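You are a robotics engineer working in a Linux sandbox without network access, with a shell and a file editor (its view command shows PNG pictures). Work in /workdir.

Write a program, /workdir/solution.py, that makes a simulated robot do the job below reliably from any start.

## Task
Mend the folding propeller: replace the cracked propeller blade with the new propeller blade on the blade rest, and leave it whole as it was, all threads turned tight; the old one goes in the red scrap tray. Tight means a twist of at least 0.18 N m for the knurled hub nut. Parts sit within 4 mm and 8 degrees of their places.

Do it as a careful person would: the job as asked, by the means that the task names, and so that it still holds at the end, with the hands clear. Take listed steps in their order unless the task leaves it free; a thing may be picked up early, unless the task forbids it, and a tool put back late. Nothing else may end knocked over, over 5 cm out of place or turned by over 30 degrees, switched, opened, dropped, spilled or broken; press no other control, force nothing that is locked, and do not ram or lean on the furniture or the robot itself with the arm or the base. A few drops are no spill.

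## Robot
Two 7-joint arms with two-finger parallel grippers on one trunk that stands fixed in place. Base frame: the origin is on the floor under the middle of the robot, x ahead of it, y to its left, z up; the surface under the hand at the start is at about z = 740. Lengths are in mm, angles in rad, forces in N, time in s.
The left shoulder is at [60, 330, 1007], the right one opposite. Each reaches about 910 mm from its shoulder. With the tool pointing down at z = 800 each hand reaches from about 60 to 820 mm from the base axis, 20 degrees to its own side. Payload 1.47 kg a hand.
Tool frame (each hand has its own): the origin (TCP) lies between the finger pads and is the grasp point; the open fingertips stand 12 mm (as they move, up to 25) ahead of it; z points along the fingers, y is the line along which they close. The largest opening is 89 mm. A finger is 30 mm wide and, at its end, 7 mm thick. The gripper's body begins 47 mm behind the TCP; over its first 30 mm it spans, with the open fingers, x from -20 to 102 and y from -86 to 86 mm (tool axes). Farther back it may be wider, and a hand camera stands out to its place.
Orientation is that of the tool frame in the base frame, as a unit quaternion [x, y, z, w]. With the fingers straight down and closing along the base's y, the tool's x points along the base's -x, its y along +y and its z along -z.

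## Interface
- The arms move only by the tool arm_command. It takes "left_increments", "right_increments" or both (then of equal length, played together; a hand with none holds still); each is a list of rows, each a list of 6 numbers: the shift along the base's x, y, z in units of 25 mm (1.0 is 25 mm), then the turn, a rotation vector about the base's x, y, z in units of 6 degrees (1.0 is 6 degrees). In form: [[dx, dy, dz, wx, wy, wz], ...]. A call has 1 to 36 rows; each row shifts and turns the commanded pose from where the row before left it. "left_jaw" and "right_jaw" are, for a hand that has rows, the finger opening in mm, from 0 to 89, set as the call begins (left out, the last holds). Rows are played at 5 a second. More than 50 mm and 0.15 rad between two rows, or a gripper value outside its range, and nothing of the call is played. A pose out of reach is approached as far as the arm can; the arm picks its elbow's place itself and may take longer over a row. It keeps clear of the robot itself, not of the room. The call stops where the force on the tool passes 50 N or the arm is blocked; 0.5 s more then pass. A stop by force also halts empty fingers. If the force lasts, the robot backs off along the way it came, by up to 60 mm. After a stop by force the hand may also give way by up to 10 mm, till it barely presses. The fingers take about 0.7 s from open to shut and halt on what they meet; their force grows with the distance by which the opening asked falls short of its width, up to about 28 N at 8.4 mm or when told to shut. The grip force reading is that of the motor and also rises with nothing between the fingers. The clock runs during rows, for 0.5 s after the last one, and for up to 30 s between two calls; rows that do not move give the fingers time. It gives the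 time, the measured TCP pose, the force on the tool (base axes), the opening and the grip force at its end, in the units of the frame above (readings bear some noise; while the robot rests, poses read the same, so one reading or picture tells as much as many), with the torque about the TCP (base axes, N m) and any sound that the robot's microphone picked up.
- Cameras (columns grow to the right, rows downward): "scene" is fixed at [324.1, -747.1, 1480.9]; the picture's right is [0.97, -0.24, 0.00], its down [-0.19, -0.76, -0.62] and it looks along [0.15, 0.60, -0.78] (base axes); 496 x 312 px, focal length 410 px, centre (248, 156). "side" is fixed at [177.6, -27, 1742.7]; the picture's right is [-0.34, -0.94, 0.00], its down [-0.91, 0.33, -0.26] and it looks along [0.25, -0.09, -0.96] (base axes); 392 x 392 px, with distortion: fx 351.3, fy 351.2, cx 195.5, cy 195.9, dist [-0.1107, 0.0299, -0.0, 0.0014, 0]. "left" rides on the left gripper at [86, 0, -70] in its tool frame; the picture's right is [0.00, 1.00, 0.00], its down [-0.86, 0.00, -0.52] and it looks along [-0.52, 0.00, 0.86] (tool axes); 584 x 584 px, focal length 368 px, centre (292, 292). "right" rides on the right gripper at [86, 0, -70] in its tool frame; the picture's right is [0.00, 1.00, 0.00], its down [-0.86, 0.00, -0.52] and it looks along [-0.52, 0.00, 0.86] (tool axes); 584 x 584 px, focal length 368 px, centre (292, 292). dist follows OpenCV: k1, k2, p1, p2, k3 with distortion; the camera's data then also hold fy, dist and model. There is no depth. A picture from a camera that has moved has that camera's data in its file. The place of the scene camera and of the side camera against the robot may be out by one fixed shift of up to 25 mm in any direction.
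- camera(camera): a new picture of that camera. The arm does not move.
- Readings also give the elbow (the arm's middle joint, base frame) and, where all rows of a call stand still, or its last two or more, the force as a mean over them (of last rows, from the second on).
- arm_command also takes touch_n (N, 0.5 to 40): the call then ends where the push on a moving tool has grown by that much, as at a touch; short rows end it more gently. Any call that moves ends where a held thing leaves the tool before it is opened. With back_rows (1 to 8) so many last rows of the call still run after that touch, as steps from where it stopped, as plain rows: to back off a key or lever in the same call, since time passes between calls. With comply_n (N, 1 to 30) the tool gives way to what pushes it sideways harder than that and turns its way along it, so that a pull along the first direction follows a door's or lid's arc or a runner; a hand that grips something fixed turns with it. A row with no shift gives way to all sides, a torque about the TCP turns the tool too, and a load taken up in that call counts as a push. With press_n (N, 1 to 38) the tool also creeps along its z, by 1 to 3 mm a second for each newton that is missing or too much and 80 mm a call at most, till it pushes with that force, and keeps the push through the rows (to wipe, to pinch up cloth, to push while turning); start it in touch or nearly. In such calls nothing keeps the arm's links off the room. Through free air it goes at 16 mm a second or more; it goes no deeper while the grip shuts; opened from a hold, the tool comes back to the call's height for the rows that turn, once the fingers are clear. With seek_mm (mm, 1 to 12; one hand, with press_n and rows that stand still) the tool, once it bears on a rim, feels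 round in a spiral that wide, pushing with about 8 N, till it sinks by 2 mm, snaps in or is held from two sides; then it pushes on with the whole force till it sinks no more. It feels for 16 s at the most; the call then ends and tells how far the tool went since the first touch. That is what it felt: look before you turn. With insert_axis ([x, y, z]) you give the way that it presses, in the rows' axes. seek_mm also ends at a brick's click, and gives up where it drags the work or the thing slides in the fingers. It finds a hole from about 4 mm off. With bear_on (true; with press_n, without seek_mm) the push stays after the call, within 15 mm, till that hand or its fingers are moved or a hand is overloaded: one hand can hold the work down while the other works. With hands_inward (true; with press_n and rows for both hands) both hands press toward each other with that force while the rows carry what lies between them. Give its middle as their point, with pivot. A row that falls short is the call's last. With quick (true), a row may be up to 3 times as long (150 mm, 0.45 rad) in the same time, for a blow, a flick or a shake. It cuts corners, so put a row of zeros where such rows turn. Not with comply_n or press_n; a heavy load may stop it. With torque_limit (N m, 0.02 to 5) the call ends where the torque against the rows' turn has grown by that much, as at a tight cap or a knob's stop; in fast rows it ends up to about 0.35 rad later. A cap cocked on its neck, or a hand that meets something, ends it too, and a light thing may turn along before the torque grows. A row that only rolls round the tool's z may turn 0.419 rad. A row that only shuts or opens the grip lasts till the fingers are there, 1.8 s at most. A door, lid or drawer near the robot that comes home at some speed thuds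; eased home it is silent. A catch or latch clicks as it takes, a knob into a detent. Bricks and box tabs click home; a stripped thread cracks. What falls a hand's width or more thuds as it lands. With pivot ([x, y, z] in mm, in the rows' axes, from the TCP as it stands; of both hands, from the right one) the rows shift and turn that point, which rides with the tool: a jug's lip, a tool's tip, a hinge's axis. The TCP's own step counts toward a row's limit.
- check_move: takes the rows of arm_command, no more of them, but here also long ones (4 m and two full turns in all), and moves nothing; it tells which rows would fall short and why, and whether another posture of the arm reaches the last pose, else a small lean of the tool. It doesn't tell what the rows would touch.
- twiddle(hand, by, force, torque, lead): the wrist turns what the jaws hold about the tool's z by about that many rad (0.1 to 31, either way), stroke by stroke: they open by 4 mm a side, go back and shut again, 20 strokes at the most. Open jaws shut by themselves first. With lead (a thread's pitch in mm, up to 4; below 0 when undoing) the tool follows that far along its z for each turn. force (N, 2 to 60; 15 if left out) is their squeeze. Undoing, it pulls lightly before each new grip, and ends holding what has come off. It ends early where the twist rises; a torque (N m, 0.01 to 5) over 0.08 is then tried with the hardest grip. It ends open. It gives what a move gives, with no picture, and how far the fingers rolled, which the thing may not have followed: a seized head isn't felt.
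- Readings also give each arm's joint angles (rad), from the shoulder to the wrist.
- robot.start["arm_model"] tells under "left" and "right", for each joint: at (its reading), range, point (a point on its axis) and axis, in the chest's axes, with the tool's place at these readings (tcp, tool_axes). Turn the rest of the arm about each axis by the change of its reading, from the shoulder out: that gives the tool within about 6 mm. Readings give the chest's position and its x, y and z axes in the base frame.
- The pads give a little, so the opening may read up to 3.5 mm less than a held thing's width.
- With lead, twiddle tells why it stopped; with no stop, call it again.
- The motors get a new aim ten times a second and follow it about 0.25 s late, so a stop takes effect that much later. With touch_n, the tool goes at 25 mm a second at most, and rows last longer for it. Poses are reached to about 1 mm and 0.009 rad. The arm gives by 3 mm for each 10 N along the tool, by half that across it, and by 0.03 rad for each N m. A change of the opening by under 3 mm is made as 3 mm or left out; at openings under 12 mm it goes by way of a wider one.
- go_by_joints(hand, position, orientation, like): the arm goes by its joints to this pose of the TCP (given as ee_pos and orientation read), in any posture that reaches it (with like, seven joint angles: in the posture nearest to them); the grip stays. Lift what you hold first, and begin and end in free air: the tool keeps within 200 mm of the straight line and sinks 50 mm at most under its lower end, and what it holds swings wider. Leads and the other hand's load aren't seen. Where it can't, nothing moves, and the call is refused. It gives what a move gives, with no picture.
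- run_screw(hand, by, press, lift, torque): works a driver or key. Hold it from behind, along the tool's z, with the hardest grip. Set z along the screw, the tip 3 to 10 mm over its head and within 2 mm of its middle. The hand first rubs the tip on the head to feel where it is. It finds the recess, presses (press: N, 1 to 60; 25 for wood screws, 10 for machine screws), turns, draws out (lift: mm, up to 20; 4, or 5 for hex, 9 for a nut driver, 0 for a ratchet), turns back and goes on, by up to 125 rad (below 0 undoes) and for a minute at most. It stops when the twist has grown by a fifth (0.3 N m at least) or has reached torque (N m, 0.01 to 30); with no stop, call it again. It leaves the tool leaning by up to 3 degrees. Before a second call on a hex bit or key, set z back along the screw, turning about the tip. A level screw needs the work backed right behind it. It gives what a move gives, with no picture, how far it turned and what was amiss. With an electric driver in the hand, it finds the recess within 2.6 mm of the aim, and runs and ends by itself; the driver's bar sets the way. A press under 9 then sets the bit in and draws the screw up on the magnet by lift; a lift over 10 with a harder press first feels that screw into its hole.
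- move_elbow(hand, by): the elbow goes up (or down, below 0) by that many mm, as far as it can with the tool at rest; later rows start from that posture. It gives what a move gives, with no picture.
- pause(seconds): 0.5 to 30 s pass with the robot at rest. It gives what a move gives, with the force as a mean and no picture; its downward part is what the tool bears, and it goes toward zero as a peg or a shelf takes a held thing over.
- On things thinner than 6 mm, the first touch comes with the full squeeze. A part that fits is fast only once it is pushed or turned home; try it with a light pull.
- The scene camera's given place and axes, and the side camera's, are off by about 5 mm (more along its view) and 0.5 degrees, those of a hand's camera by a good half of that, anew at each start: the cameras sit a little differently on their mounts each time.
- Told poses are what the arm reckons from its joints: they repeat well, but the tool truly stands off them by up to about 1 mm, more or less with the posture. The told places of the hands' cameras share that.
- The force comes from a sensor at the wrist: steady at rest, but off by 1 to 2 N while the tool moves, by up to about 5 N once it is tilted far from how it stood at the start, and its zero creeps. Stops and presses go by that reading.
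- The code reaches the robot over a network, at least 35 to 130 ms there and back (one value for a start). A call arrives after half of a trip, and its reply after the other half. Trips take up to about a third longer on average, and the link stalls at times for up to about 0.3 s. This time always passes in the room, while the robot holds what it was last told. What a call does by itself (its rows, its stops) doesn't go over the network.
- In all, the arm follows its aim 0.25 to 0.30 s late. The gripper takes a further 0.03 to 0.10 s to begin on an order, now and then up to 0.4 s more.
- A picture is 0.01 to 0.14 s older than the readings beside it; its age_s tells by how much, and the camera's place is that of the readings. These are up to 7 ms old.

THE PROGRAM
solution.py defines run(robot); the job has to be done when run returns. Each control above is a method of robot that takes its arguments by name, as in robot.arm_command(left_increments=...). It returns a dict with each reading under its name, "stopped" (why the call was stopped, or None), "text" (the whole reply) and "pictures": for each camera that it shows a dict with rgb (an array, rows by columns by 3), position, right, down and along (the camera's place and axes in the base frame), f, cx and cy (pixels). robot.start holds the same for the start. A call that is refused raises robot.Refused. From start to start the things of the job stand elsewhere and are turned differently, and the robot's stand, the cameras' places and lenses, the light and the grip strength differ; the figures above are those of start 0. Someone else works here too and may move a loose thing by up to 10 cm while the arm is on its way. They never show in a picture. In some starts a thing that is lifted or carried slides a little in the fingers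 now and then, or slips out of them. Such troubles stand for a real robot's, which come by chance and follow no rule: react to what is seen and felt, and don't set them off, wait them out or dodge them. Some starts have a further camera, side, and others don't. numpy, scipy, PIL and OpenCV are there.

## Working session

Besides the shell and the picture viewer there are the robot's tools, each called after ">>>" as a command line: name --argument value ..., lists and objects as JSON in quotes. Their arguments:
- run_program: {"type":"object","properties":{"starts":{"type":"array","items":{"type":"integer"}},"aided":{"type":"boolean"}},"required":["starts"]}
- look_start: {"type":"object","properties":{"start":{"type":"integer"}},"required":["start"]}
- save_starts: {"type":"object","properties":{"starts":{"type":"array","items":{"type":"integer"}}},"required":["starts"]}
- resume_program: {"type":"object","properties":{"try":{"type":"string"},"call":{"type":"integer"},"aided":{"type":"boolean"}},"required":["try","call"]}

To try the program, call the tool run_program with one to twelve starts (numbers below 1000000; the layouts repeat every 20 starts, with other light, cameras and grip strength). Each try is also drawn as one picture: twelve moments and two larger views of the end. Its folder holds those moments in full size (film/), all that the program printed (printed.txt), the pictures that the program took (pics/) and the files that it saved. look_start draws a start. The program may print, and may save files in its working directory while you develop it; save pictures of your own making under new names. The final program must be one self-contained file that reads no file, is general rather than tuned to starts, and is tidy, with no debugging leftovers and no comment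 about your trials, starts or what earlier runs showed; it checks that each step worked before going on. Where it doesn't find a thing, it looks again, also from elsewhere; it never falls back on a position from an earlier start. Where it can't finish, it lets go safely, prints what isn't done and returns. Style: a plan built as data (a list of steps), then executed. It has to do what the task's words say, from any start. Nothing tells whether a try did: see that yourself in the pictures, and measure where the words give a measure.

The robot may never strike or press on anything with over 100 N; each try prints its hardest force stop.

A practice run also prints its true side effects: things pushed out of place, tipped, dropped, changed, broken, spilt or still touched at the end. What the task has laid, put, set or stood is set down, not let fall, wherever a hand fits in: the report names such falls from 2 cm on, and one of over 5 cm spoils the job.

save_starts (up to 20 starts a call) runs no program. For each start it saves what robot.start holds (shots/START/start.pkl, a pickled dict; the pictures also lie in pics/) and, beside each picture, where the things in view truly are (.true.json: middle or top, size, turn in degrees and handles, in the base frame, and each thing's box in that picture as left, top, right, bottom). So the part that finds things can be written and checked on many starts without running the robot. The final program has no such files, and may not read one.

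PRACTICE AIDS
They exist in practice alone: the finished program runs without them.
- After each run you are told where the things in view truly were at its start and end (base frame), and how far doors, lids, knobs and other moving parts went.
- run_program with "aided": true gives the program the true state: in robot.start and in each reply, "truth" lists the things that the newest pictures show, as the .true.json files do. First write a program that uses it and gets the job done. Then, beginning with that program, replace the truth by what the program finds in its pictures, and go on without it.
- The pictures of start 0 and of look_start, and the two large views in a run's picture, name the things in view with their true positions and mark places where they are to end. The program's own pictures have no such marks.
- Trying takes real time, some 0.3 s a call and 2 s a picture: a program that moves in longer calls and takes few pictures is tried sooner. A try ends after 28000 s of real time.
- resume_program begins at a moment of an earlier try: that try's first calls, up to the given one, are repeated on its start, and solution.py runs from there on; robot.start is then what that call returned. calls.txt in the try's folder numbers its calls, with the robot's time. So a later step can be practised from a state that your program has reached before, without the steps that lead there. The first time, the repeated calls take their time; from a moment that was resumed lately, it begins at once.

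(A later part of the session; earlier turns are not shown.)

```bash
cd /workdir && cat dev/base.py && cat dev/a1.py
```

```text
import numpy as np, cv2, pickle
from scipy.spatial.transform import Rotation as Rot

LOG = open('log.txt', 'w')
def print(*a):
    LOG.write(' '.join(str(x) for x in a) + '\n'); LOG.flush()

def down(yaw_deg=0.0, pitch_deg=0.0):
    """tool pointing down; yaw about base z; pitch about the (yawed) base y"""
    return Rot.from_euler('z', yaw_deg, degrees=True) * Rot.from_euler('y', pitch_deg, degrees=True) * Rot.from_quat([0, 1, 0, 0])

class Bot:
    def __init__(s, robot):
        s.r = robot; s.last = robot.start; s.n = 0; s.truth = robot.start.get('truth')
    def note(s, r, tag=''):
        s.last = {**s.last, **r}
        if r.get('truth'): s.truth = r['truth']
        return r
    def pos(s, h): return np.array(s.last[h + '_ee_pos'], float)
    def rot(s, h): return Rot.from_quat(s.last[h + '_orientation'])
    def show(s, h, tag=''):
        r = s.last
        e = (s.rot(h) * Rot.from_quat([0, 1, 0, 0]).inv()).as_euler('ZYX', degrees=True)
        print(f"{tag:14s} t={r['t']:.1f} p={r[h+'_ee_pos']} ypr={np.round(e,1)} F={r[h+'_contact_force']} T={r[h+'_torque']} w={r[h+'_width']} g={r[h+'_gripper_force']} stop={(r['stopped'] or '')[:110]}")
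        known = ('t:', 'left_', 'right_', 'chest', 'left joints', 'right joints', 'stops so', 'stopped')
        extra = [l for l in r['text'].split('\n') if l and not l.startswith(known)]
        if extra: print('      ', ' | '.join(extra)[:600])
    def rows(s, h, p, R=None, step=35, rstep=0.12, n=None):
        d = np.asarray(p, float) - s.pos(h)
        w = np.zeros(3) if R is None else (R * s.rot(h).inv()).as_rotvec()
        n = n or max(1, int(np.ceil(max(np.linalg.norm(d) / step, np.linalg.norm(w) / rstep))))
        return [list(d / n / 25) + list(w / n / np.radians(6))] * n
    def cmd(s, h, rows, jaw=None, tag='', **kw):
        if jaw is not None: kw[h + '_jaw'] = jaw
        for i in range(0, len(rows), 36):
            r = s.note(s.r.arm_command(**{h + '_increments': [[float(v) for v in x] for x in rows[i:i + 36]]}, **kw))
            if r['stopped']: break
        s.show(h, tag)
        return r
    def go(s, h, p, R=None, jaw=None, step=35, rstep=0.12, tag='go', settle=1, **kw):
        return s.cmd(h, s.rows(h, p, R, step, rstep) + [[0] * 6] * settle, jaw, tag, **kw)
    def by(s, h, d, step=35, jaw=None, tag='by', settle=0, **kw):
        d = np.asarray(d, float); n = max(1, int(np.ceil(np.linalg.norm(d) / step)))
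        return s.cmd(h, [list(d / n / 25) + [0, 0, 0]] * n + [[0] * 6] * settle, jaw, tag, **kw)
    def jaw(s, h, w, n=4):
        return s.cmd(h, [[0] * 6] * n, w, 'jaw')
    def pic(s, cam, name):
        r = s.note(s.r.camera(camera=cam)); p = dict(r['pictures'][cam])
        p['truth'] = r.get('truth')
        for h in ('left', 'right'):
            p[h + '_pos'] = s.pos(h); p[h + '_quat'] = s.rot(h).as_quat(); p[h + '_width'] = s.last[h + '_width']
        pickle.dump(p, open(f'v_{name}.pkl', 'wb')); cv2.imwrite(f'v_{name}.png', p['rgb'][..., ::-1])
        return p
    def look(s, h, target, dist, yaw, pitch, name):
        R = down(yaw, pitch)
        cam = np.asarray(target, float) - dist * R.apply([-0.52, 0, 0.856])
        s.go(h, cam - R.apply([86, 0, -70]), R, tag='look')
        return s.pic(h, name)
    def thing(s, name, truth=None):
        t = truth or s.truth
        if isinstance(t, dict): t = t.get('things', t)
        return [x for x in t if x['name'] == name and 'centre' in x]

    def tr(s, *names, tag=''):
        for t in s.truth:
            if 'size' in t and 'centre' in t and any(n in t['name'] for n in names):
                print('   TRUE', tag, t['name'], t['centre'], t['size'], t['yaw'], t['tilt'], t['foot_top_z'], {k: v for k, v in t.items() if k not in ('name','centre','size','yaw','tilt','foot_top_z','box')})

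    def tw(s, h, **kw):
        r = s.note(s.r.twiddle(hand=h, **kw)); s.show(h, 'twiddle'); print('      keys', {k: v for k, v in r.items() if not k.startswith(('left_', 'right_', 'chest', 'text', 'truth', 'pictures'))}); return r

    def fine(s, h, p, R, tol=0.3, n=5):
        for i in range(n):
            d = np.asarray(p) - s.pos(h); w = (R * s.rot(h).inv()).as_rotvec()
            if np.linalg.norm(d[:2]) < tol and abs(d[2]) < 1: break
            g = 1.0 if np.linalg.norm(d) > 2 else 0.6
            s.note(s.r.arm_command(**{h + '_increments': s.rows(h, s.pos(h) + g * d, Rot.from_rotvec(g * w) * s.rot(h), 15) + [[0] * 6]}))
        print('   fine', i, np.round(np.asarray(p) - s.pos(h), 2))
def U(a): return np.array([np.cos(np.radians(a)), np.sin(np.radians(a)), 0])
Z = np.array([0, 0, 1.])
class Lost(Exception): pass
class A(Bot):
    h = 'right'
    def az(s, p): return np.degrees(np.arctan2(p[1] + 330, p[0] - 60))
    def unwrap(s, yaw, p): a = s.az(p); return (yaw - a) % 360 - 360 + a
    def yaw(s):
        y = (s.rot('right') * Rot.from_quat([0, 1, 0, 0]).inv()).as_euler('ZYX', degrees=True)[0]
        ref = s.az(s.pos('right')) - 180 - np.degrees(s.last['right_joint angles'][6])
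        return ref + (y - ref + 180) % 360 - 180
    def mv(s, p, yaw, step=35, tag='mv', **kw):
        p = np.asarray(p, float); y0 = s.yaw(); y1 = s.unwrap(yaw, p); p0 = s.pos('right')
        n = max(1, int(np.ceil(max(np.linalg.norm(p - p0) / step, abs(y1 - y0) / 8))))
        R = s.rot('right'); rows = []
        for i in range(n):
            Rn = down(y0 + (y1 - y0) * (i + 1) / n)
            rows.append(list((p - p0) / n / 25) + list((Rn * R.inv()).as_rotvec() / np.radians(6))); R = Rn
        r = s.cmd('right', rows + [[0] * 6], tag=tag, **kw)
        return r
    def snap(s, name):
        s.n += 1; s.pic('right', f'{s.n:03d}_{name}')
        for t in s.truth:
            if 'size' in t and 'centre' in t:
                k = t['name']
                if k == 'propeller blade':
                    st = s.db.get('motor stand'); 
                    if st is not None and np.linalg.norm(np.array(t['centre'][:2]) - np.array(st['centre'][:2]) + 106 * U(st['yaw'])[:2]) < 40 and t['centre'][2] > 790: k = 'good'
                o = s.db.get(k)
                if o is None or np.linalg.norm(np.subtract(o['centre'], t['centre'])) > 1.8 or abs(o['yaw'] - t['yaw']) > 1.5 or abs(o['tilt'] - t['tilt']) > 1.5:
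                    rel = s.rot('right').inv().apply(np.array(t['centre']) - s.pos('right'))
                    print(f'   CHG {s.n} {name}:', k, t['centre'], t['yaw'], t['tilt'], 'inhand', np.round(rel, 0))
                s.db[k] = t
    def c(s, k): return np.array(s.db[k]['centre'], float)
    def up(s, z): s.by('right', [0, 0, z - s.pos('right')[2]], step=15, tag='up')
    def held(s):
        if s.last['right_width'] < 15: raise Lost()
    def pick(s, k, name, off, zt, w, yaw=None, hover=915):
        for i in range(4):
            t = s.db[k]; y = t['yaw'] if yaw is None else yaw
            p = s.c(k) + off * U(t['yaw']); p[2] = zt
            s.mv([p[0], p[1], hover], y, jaw=w); s.snap(name + '_hi')
            t = s.db[k]; q = s.c(k) + off * U(t['yaw']); q[2] = zt
            if np.linalg.norm(q - p) > 3: continue
            s.mv(q + 55 * Z, y, step=20); s.snap(name + '_lo')
            t = s.db[k]; q = s.c(k) + off * U(t['yaw']); q[2] = zt
            if np.linalg.norm(q - p) > 3: s.up(hover); continue
            r = s.mv(q, y, step=5, touch_n=10); s.snap(name + '_at')
            s.jaw('right', 0, 5); s.snap(name + '_grip'); s.held()
            s.by('right', [0, 0, 24], step=3, tag='lift', touch_n=15); s.held()
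            s.up(hover); s.snap(name + '_up'); s.held()
            return
    def park(s, name, p, yaw, zt, w):
        s.mv([p[0], p[1], 915], yaw); s.snap(name + '_carry'); s.held()
        s.mv([p[0], p[1], zt + 12], yaw, step=20); s.held()
        s.by('right', [0, 0, -20], step=2, touch_n=3, tag='setdown'); s.snap(name + '_down')
        s.jaw('right', w); s.by('right', [0, 0, 55], step=15); s.snap(name + '_left'); s.up(915)
    def insert(s, name, k, off, tgt, yaw, z0, zok, zend, tn):
        s.mv([tgt[0], tgt[1], 915], yaw); s.held(); s.snap(name + '_over')
        s.mv([tgt[0], tgt[1], z0], yaw, step=20); s.held(); s.snap(name + '_near')
        e = s.c(k) + off * U(s.db[k]['yaw']) - s.pos('right'); e[2] = 0
        if np.linalg.norm(e) < 1.5: e *= 0
        for i, d in enumerate([0 * Z] * 2 + [1.2 * U(a) for a in range(0, 360, 60)] + [2.3 * U(a) for a in range(0, 360, 36)]):
            s.mv(np.array([tgt[0], tgt[1], z0]) + d - e, yaw, step=4)
            s.by('right', [0, 0, zend - z0], step=1.5, touch_n=tn, tag='poke'); s.held()
            if s.pos('right')[2] < zok: print('IN', name, i, d); s.snap(name + '_in'); return
        raise Lost()
def run(robot):
    try: job(robot)
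    except Lost:
        print('LOST'); B.jaw('right', 89); B.up(960); B.snap('lost'); B.pic('scene', 'lost_scene')
def job(robot):
    global B
    B = b = A(robot); h = 'right'; b.db = {}
    for t in b.truth:
        if t['name'] == 'motor stand': b.db['motor stand'] = t
    b.go('left', [200, 680, 1150], down(60), tag='leftpark'); print(b.last['left_elbow'], b.last['left_joint angles'])
    b.note(robot.go_by_joints(hand='right', position=[430, -336, 1100], orientation=list(down(-90).as_quat()), like=[0, -0.3, 0, 1.9, 0, 1.4, -1.57])); b.show(h, 'joints'); print(b.last['right_elbow'], b.last['right_joint angles'])
    b.snap('ov0'); b.mv([430, -30, 1100], -90); b.snap('ov1'); b.mv([430, 80, 1100], -270); b.snap('ov2')
    hub = b.c('motor stand') * [1, 1, 0]; y = b.db['motor stand']['yaw']
    for dy, z in [(-180, 930), (-90, 910), (0, 990), (0, 905)]:
        b.mv(hub + z * Z, y + dy); b.snap('cal')
    # parking places
    pts = []
    for k, t in b.db.items():
        L, W = t['size'][:2]
        for a in np.linspace(-L / 2, L / 2, 15):
            for c in np.linspace(-W / 2, W / 2, 7): pts.append((np.array(t['centre']) + a * U(t['yaw']) + c * U(t['yaw'] + 90))[:2])
    pts = np.array(pts); spots = []
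    for i in range(3):
        best = None
        for x in range(290, 640, 10):
            for yy in range(-520, 250, 10):
                q = np.array([x, yy]); d = np.linalg.norm(pts - q, axis=1).min()
                d2 = min([np.linalg.norm(q - o) for o in spots] + [999]); dh = np.linalg.norm(q - hub[:2])
                sc = min(d, 85) * 5 + min(d2, 85) * 5 + min(dh, 140) * 5 - dh
                if best is None or sc > best[0]: best = (sc, q)
        spots.append(best[1])
    print('spots', spots)
    b.pick('spinner cap', 'cap', 0, 846, 64, y); b.park('cap', spots[0], y, 768, 64)
    b.mv(hub + 915 * Z, y, jaw=45); b.snap('nut_hi'); hub = b.c('motor stand') * [1, 1, 0]; y = b.db['motor stand']['yaw']
    b.mv(hub + 915 * Z, y); b.mv(hub + 851 * Z, y, step=15); b.snap('nut_at')
    for i in range(4):
        r = b.tw(h, by=-25, force=20, lead=-1.0, torque=0.6)
        if b.last['right_width'] < 27: break
    b.held(); b.by(h, [0, 0, 20], step=3, touch_n=8); b.up(915); b.snap('nut_up'); b.held()
    b.park('nut', spots[1], y, 767, 45)
    b.pick('blade clamp', 'clamp', 0, 835.5, 64, y); b.park('clamp', spots[2], y, 766, 64)
    b.pick('cracked propeller blade', 'old', -80, 825, 40)
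    tray = b.db['red scrap tray']; ty = tray['yaw']
    b.mv(b.c('red scrap tray') * [1, 1, 0] + 915 * Z, ty); b.snap('tray'); b.held(); tray = b.db['red scrap tray']; ty = tray['yaw']
    side = np.sign((b.c('red scrap tray') - b.c('good')) @ U(ty + 90))
    b.park('old', b.c('red scrap tray') - 92 * U(ty) + side * 15 * U(ty + 90), ty, 772, 34)
    t = b.db['propeller blade']; on = abs(t['centre'][2] - 753) < 1 and t['tilt'] == 3
    b.pick('propeller blade', 'new', -80, 775.5 if on else (775.5 if t['centre'][2] > 752 else 769), 42)
    zo = 0 if on else 2
    hub = b.c('motor stand') * [1, 1, 0]; y = b.db['motor stand']['yaw']
    b.insert('new', 'propeller blade', -80, hub + 26.5 * U(y), y, 853, 835, 820, 6)
    b.jaw(h, 36); b.up(915); b.snap('new_done')
    b.pick('blade clamp', 'clamp2', 0, 766, 64)
    b.insert('clamp2', 'blade clamp', 0, hub, y, 884, 845, 830, 6)
    b.jaw(h, 64); b.up(915); b.snap('clamp_done')
    b.pick('knurled hub nut', 'nut2', 0, 767, 45, y)
    b.insert('nut2', 'knurled hub nut', 0, hub, y, 884, 862, 850, 4)
    for i in range(5):
        r = b.tw(h, by=25, force=15, lead=1.0, torque=0.3)
        if r['stopped']: break
    b.up(915); b.mv(hub + 915 * Z, y); b.snap('nut_done')
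    b.pick('spinner cap', 'cap2', 0, 768, 64, y)
    b.insert('cap2', 'spinner cap', 0, hub, y, 860, 849.7, 840, 3)
    b.by(h, [0, 0, -10], step=1, touch_n=18, tag='press')
    b.jaw(h, 64); b.up(930); b.snap('cap_done'); b.up(1000); b.snap('end')
```

```bash
cd /workdir && cat dev/t0.py && cat dev/mont.py dev/crop.py && for f in dev/t1.py dev/t4.py dev/t5.py dev/t6.py; do echo "#### $f"; cat $f; done
```

```text
import sys,pickle,glob,os,time; sys.path.insert(0,'dev')
from vis import *
np.set_printoptions(precision=2,suppress=True,linewidth=200)
RUNS=sorted(glob.glob('runs/01[23]_start*'))
def load(f,mount=np.zeros(6),tint=None):
    p=pickle.load(open(f,'rb')); H=np.eye(4); H[:3,:3]=Rotation.from_quat(p['right_quat']).as_matrix()@TOOL_TO_HAND; H[:3,3]=p['right_pos']
    v=View(p,H,p['right_width'],mount,tint); v.truth=p.get('truth'); v.name=f; return v
def true(v,name): return [t for t in v.truth if t['name']==name and 'centre' in t]
def e6(X): return np.r_[X[:3,3],Rotation.from_matrix(X[:3,:3]).as_euler('ZYX',degrees=True)[::-1]]
class Run:
    def __init__(s,d):
        s.d=d; s.mount=np.zeros(6); s.tint=None; s.tint=s.get('ov1').tint
        V=[load(f,s.mount,s.tint) for f in sorted(glob.glob(d+'/v_*_cal.pkl'))]; t=true(V[2],'motor stand')[0]
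        X0=pose(*t['centre'][:2],740,t['yaw']); ms=[3,3,3,.25,.25,.25]
        dl=adjust(WHOLE_STAND,V,X0,[5,5,0,0,0,3]+ms,np.zeros(12),16); X=moved(X0,dl[:6]); s.mount=dl[6:]
        V=[load(f,s.mount,s.tint) for f in sorted(glob.glob(d+'/v_*_cal.pkl')+glob.glob(d+'/v_*_ov?.pkl'))]
        dl=adjust(WHOLE_STAND,V,X,[5,5,0,0,0,3]+ms,np.zeros(12),5); s.X=moved(X,dl[:6]); s.mount=s.mount+dl[6:]
    def has(s,n): return bool(glob.glob(f'{s.d}/v_*_{n}.pkl'))
    def get(s,n): return load(sorted(glob.glob(f'{s.d}/v_*_{n}.pkl'))[0],s.mount,s.tint)
def runs():
    if not os.path.exists('/tmp/runs.pkl'): pickle.dump([Run(d).__dict__ for d in RUNS],open('/tmp/runs.pkl','wb'))
    out=[]
    for q in pickle.load(open('/tmp/runs.pkl','rb')): r=Run.__new__(Run); r.__dict__=q; out.append(r)
    return out
def draw(v,shape,X,S=450,txt=''):
    m=match_edges(shape,X,v,2)
    if m is None: return cv2.resize(v.rgb[...,::-1].astype(np.uint8),(S,S))
    uv=v.project(apply(X,m[0][:,:3])); c=(uv.min(0)+uv.max(0))/2; r=(uv.max(0)-uv.min(0)).max()/2+12
    k=S/(2*r); M=np.array([[k,0,-k*(c[0]-r)],[0,k,-k*(c[1]-r)]])
    im=cv2.warpAffine(v.rgb[...,::-1].astype(np.uint8),M,(S,S),flags=cv2.INTER_CUBIC)
    for p,d,w in zip(uv,m[3],m[4]): cv2.circle(im,tuple(int(round(a)) for a in (M[:,:2]@p+M[:,2])),1,(0,255,0) if w>.3 and abs(d)<1 else (255,0,255),-1)
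    cv2.putText(im,v.name[9:-4]+' '+txt,(2,14),0,0.45,(0,255,255),1); return im
def sheet(T,n,out='/tmp/m.png'):
    T=list(T)
    while len(T)%n: T.append(T[0]*0)
    cv2.imwrite(out,np.vstack([np.hstack(T[i:i+n]) for i in range(0,len(T),n)]))
import sys,cv2,numpy as np
out=sys.argv[1]; n=int(sys.argv[2]); sc=float(sys.argv[3]); fs=sys.argv[4:]
ims=[]
for f in fs:
    im=cv2.imread(f); im=cv2.resize(im,None,fx=sc,fy=sc,interpolation=cv2.INTER_CUBIC if sc>1 else cv2.INTER_AREA)
    cv2.putText(im,'/'.join(f.split('/')[-2:])[-40:],(4,16),0,.5,(0,255,255),1); ims.append(im)
H=max(i.shape[0] for i in ims);W=max(i.shape[1] for i in ims)
ims=[cv2.copyMakeBorder(i,0,H-i.shape[0],0,W-i.shape[1],0) for i in ims]
while len(ims)%n: ims.append(np.zeros_like(ims[0]))
cv2.imwrite(out,np.vstack([np.hstack(ims[i:i+n]) for i in range(0,len(ims),n)]))
import sys,cv2,numpy as np
out=sys.argv[1]; n=int(sys.argv[2]); S=int(sys.argv[3]); T=[]
for a in sys.argv[4:]:
    f,x,y,r=a.split(':'); x,y,r=int(x),int(y),int(r)
    im=cv2.copyMakeBorder(cv2.imread(f),300,300,300,300,cv2.BORDER_CONSTANT)
    T.append(cv2.resize(im[y+300-r:y+300+r,x+300-r:x+300+r],(S,S),interpolation=cv2.INTER_CUBIC))
while len(T)%n: T.append(T[0]*0)
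cv2.imwrite(out,np.vstack([np.hstack(T[i:i+n]) for i in range(0,len(T),n)]))
#### dev/t1.py
from t0 import *
R=runs(); print(np.mean([r.mount for r in R],0),np.std([r.mount for r in R],0))
# in-hand while seated vs hub estimate
for name,shape,seat,sp in [('cap_grip',CAP,pose(z=78),[3,1,3,1,3,0]),('cap2_in',CAP,pose(z=78),[3,1,3,1,3,0]),('clamp_grip',CLAMP,pose(z=70),[3,1,3,1,3,1]),('clamp2_in',CLAMP,pose(z=70),[3,1,3,1,3,1]),('old_grip',BLADE,pose(27,0,58),[3,1,3,2,3,3]),('new_in',BLADE,pose(27,0,58),[3,1,3,2,3,3]),('nut2_in',NUT,pose(z=90),[3,1,3,1,3,0])]:
    E=[];Sp=[]
    for r in R:
        if not r.has(name): continue
        v=r.get(name); X0=r.X@seat; X,_=fit(shape,[v],X0,sp,7); E.append(e6(inverse(X0)@X)); Sp.append(support(shape,X,v))
    print(f'{name:11s}',len(E),'mean',np.mean(E,0),'sd',np.std(E,0),'sup',np.min(Sp).round(2),np.mean(Sp).round(2))
for name in ['nut_hi','clamp_hi','old_hi','new_over','new_near','clamp2_over','clamp2_near','nut2_over','cap2_over','cap2_near']:
    E=[];Sp=[]
    for r in R:
        if not r.has(name): continue
        v=r.get(name); X,_=fit(BASE,[v],r.X,[3,3,0,0,0,2],5); E.append(e6(inverse(r.X)@X)); Sp.append(support(BASE,X,v))
    print(f'{name:11s}',len(E),'mean',np.mean(E,0),'sd',np.std(E,0),'sup',np.min(Sp).round(2),np.mean(Sp).round(2))
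#### dev/t4.py
from t0 import *
R=runs()
def search(shape,v,z,sp,mid=None,rad=330,count=4):
    if mid is None: mid=apply(v.hand,[0,0,0])
    out=[fit(shape,[v],c,sp,0) for c in candidates(shape,v,z,mid,rad,count)]
    return [(X,s,v.share(shape.colour,inner_points(shape,X))) for X,s in out]
tests={'stand':(WHOLE_STAND,'motor stand',['ov0','ov1','ov2'],740,[6,6,0,0,0,4],0,8),
'tray':(TRAY,'red scrap tray',['ov1','ov2','tray'],740,[8,8,0,0,0,4],0,8),
'blade':(BLADE,'propeller blade',['ov0','ov1','new_hi','new_lo'],746,[4,4,4,4,3,3],-79.5,6),
'cap':(CAP,'spinner cap',['nut_hi','cap2_hi','cap2_lo','old_hi'],740,[6,6,0,0,0,0],0,4),
'clamp':(CLAMP,'blade clamp',['old_hi','clamp2_hi','clamp2_lo','new_hi'],740,[4,4,0,0,0,6],0,4),
'nut':(NUT,'knurled hub nut',['clamp_hi','nut2_hi','nut2_lo','new_hi'],740,[3,3,0,0,0,0],0,4)}
for k in sys.argv[1:]:
    shape,name,views,z,sp,off,tol=tests[k]; t0=time.time(); n=0
    for vn in views:
        good=[];bad=[];miss=[];err=[]
        for r in R:
            if not r.has(vn): continue
            v=r.get(vn); T=[t for t in true(v,name) if k in('stand',) or 700<t['centre'][2]<780]
            c=None
            if T: t=T[0]; c=apply(pose(*t['centre'][:2],0,t['yaw']),[off,0,0])
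            if k in('stand','blade') and vn[:2]=='ov': v=load(v.name,np.zeros(6),r.tint)
            hit=False; n+=1
            for X,s,col in search(shape,v,z,sp,rad=330 if vn[:2]=='ov' else 200):
                if c is not None and np.linalg.norm(X[:2,3]-c[:2])<(tol+6 if vn[:2]=='ov' else tol): good.append((round(s,2),round(col,2),r.d[-2:])) if not hit else 0; hit=True; err.append(X[:2,3]-c[:2])
                else: bad.append((round(s,2),round(col,2),r.d[-2:]))
            if c is not None and not hit: miss.append(r.d[-2:]+str(v.project(np.array([[*t['centre']]]))[0].round()))
        f=lambda L:' '.join(f'{a}/{b}@{c}' for a,b,c in L)
        print(k,vn,'GOOD',len(good),f(sorted(good)[:4]),'| BAD',f(sorted(bad,key=lambda b:-b[0]*min(1,2*b[1]))[:3]),'| MISS',*miss, '| sd',np.std(err,0) if err else '')
    print('time',(time.time()-t0)/n)
#### dev/t5.py
from t0 import *
R=runs(); ims=[]
for r in R:
    V=[r.get('new_hi'),r.get('new_lo')]; t=[t for t in true(V[0],'propeller blade') if t['centre'][2]<780][0]
    c=apply(pose(*t['centre'][:2],0,t['yaw']),[-79.5,0,0]); t0=time.time()
    C=candidates(BLADE,V[0],746,c,130,3)
    F=[fit(BLADE,V[:1],moved(q,[0,0,2,0,2,0]),[4,4,4,7,3,3],2) for q in C]; X,s=max(F,key=lambda f:f[1])
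    X2,s2=fit(BLADE,V,X,[3,3,3,6,3,3],2)
    print(r.d[-2:],[round(f[1],2) for f in F],e6(X)-[*c,0,0,t['yaw']],round(s2,2),e6(X2)-[*c,0,0,t['yaw']],t['centre'][2],t['tilt'],round(time.time()-t0,1))
    if r.d[-2:] in('21','26','29','33','22','38'): ims+=[draw(v,BLADE,X2,S=400) for v in V]
sheet(ims,4)
#### dev/t6.py
from t0 import *
R=runs(); ims=[]
for r in R:
    V=[r.get(f'ov{i}') for i in range(3)]; M=TableMap(V); im=np.zeros(M.grid.shape,np.float32)
    for v in (V[2],V[0],V[1]): rgb,seen=v.sample(M.grid); im[seen]=rgb[seen]*190
    im=np.clip(im[...,::-1],0,255).astype(np.uint8); im[(M.room>0)&(M.room<6)]=(255,0,255); im[(M.room>58)&(M.room<63)]=(0,255,255); im[M.room>110]=(0,200,0)
    im=np.ascontiguousarray(im[::-1]); cv2.putText(im,r.d[-2:],(2,14),0,.5,(0,255,255)); ims.append(im)
sheet(ims,8)
```

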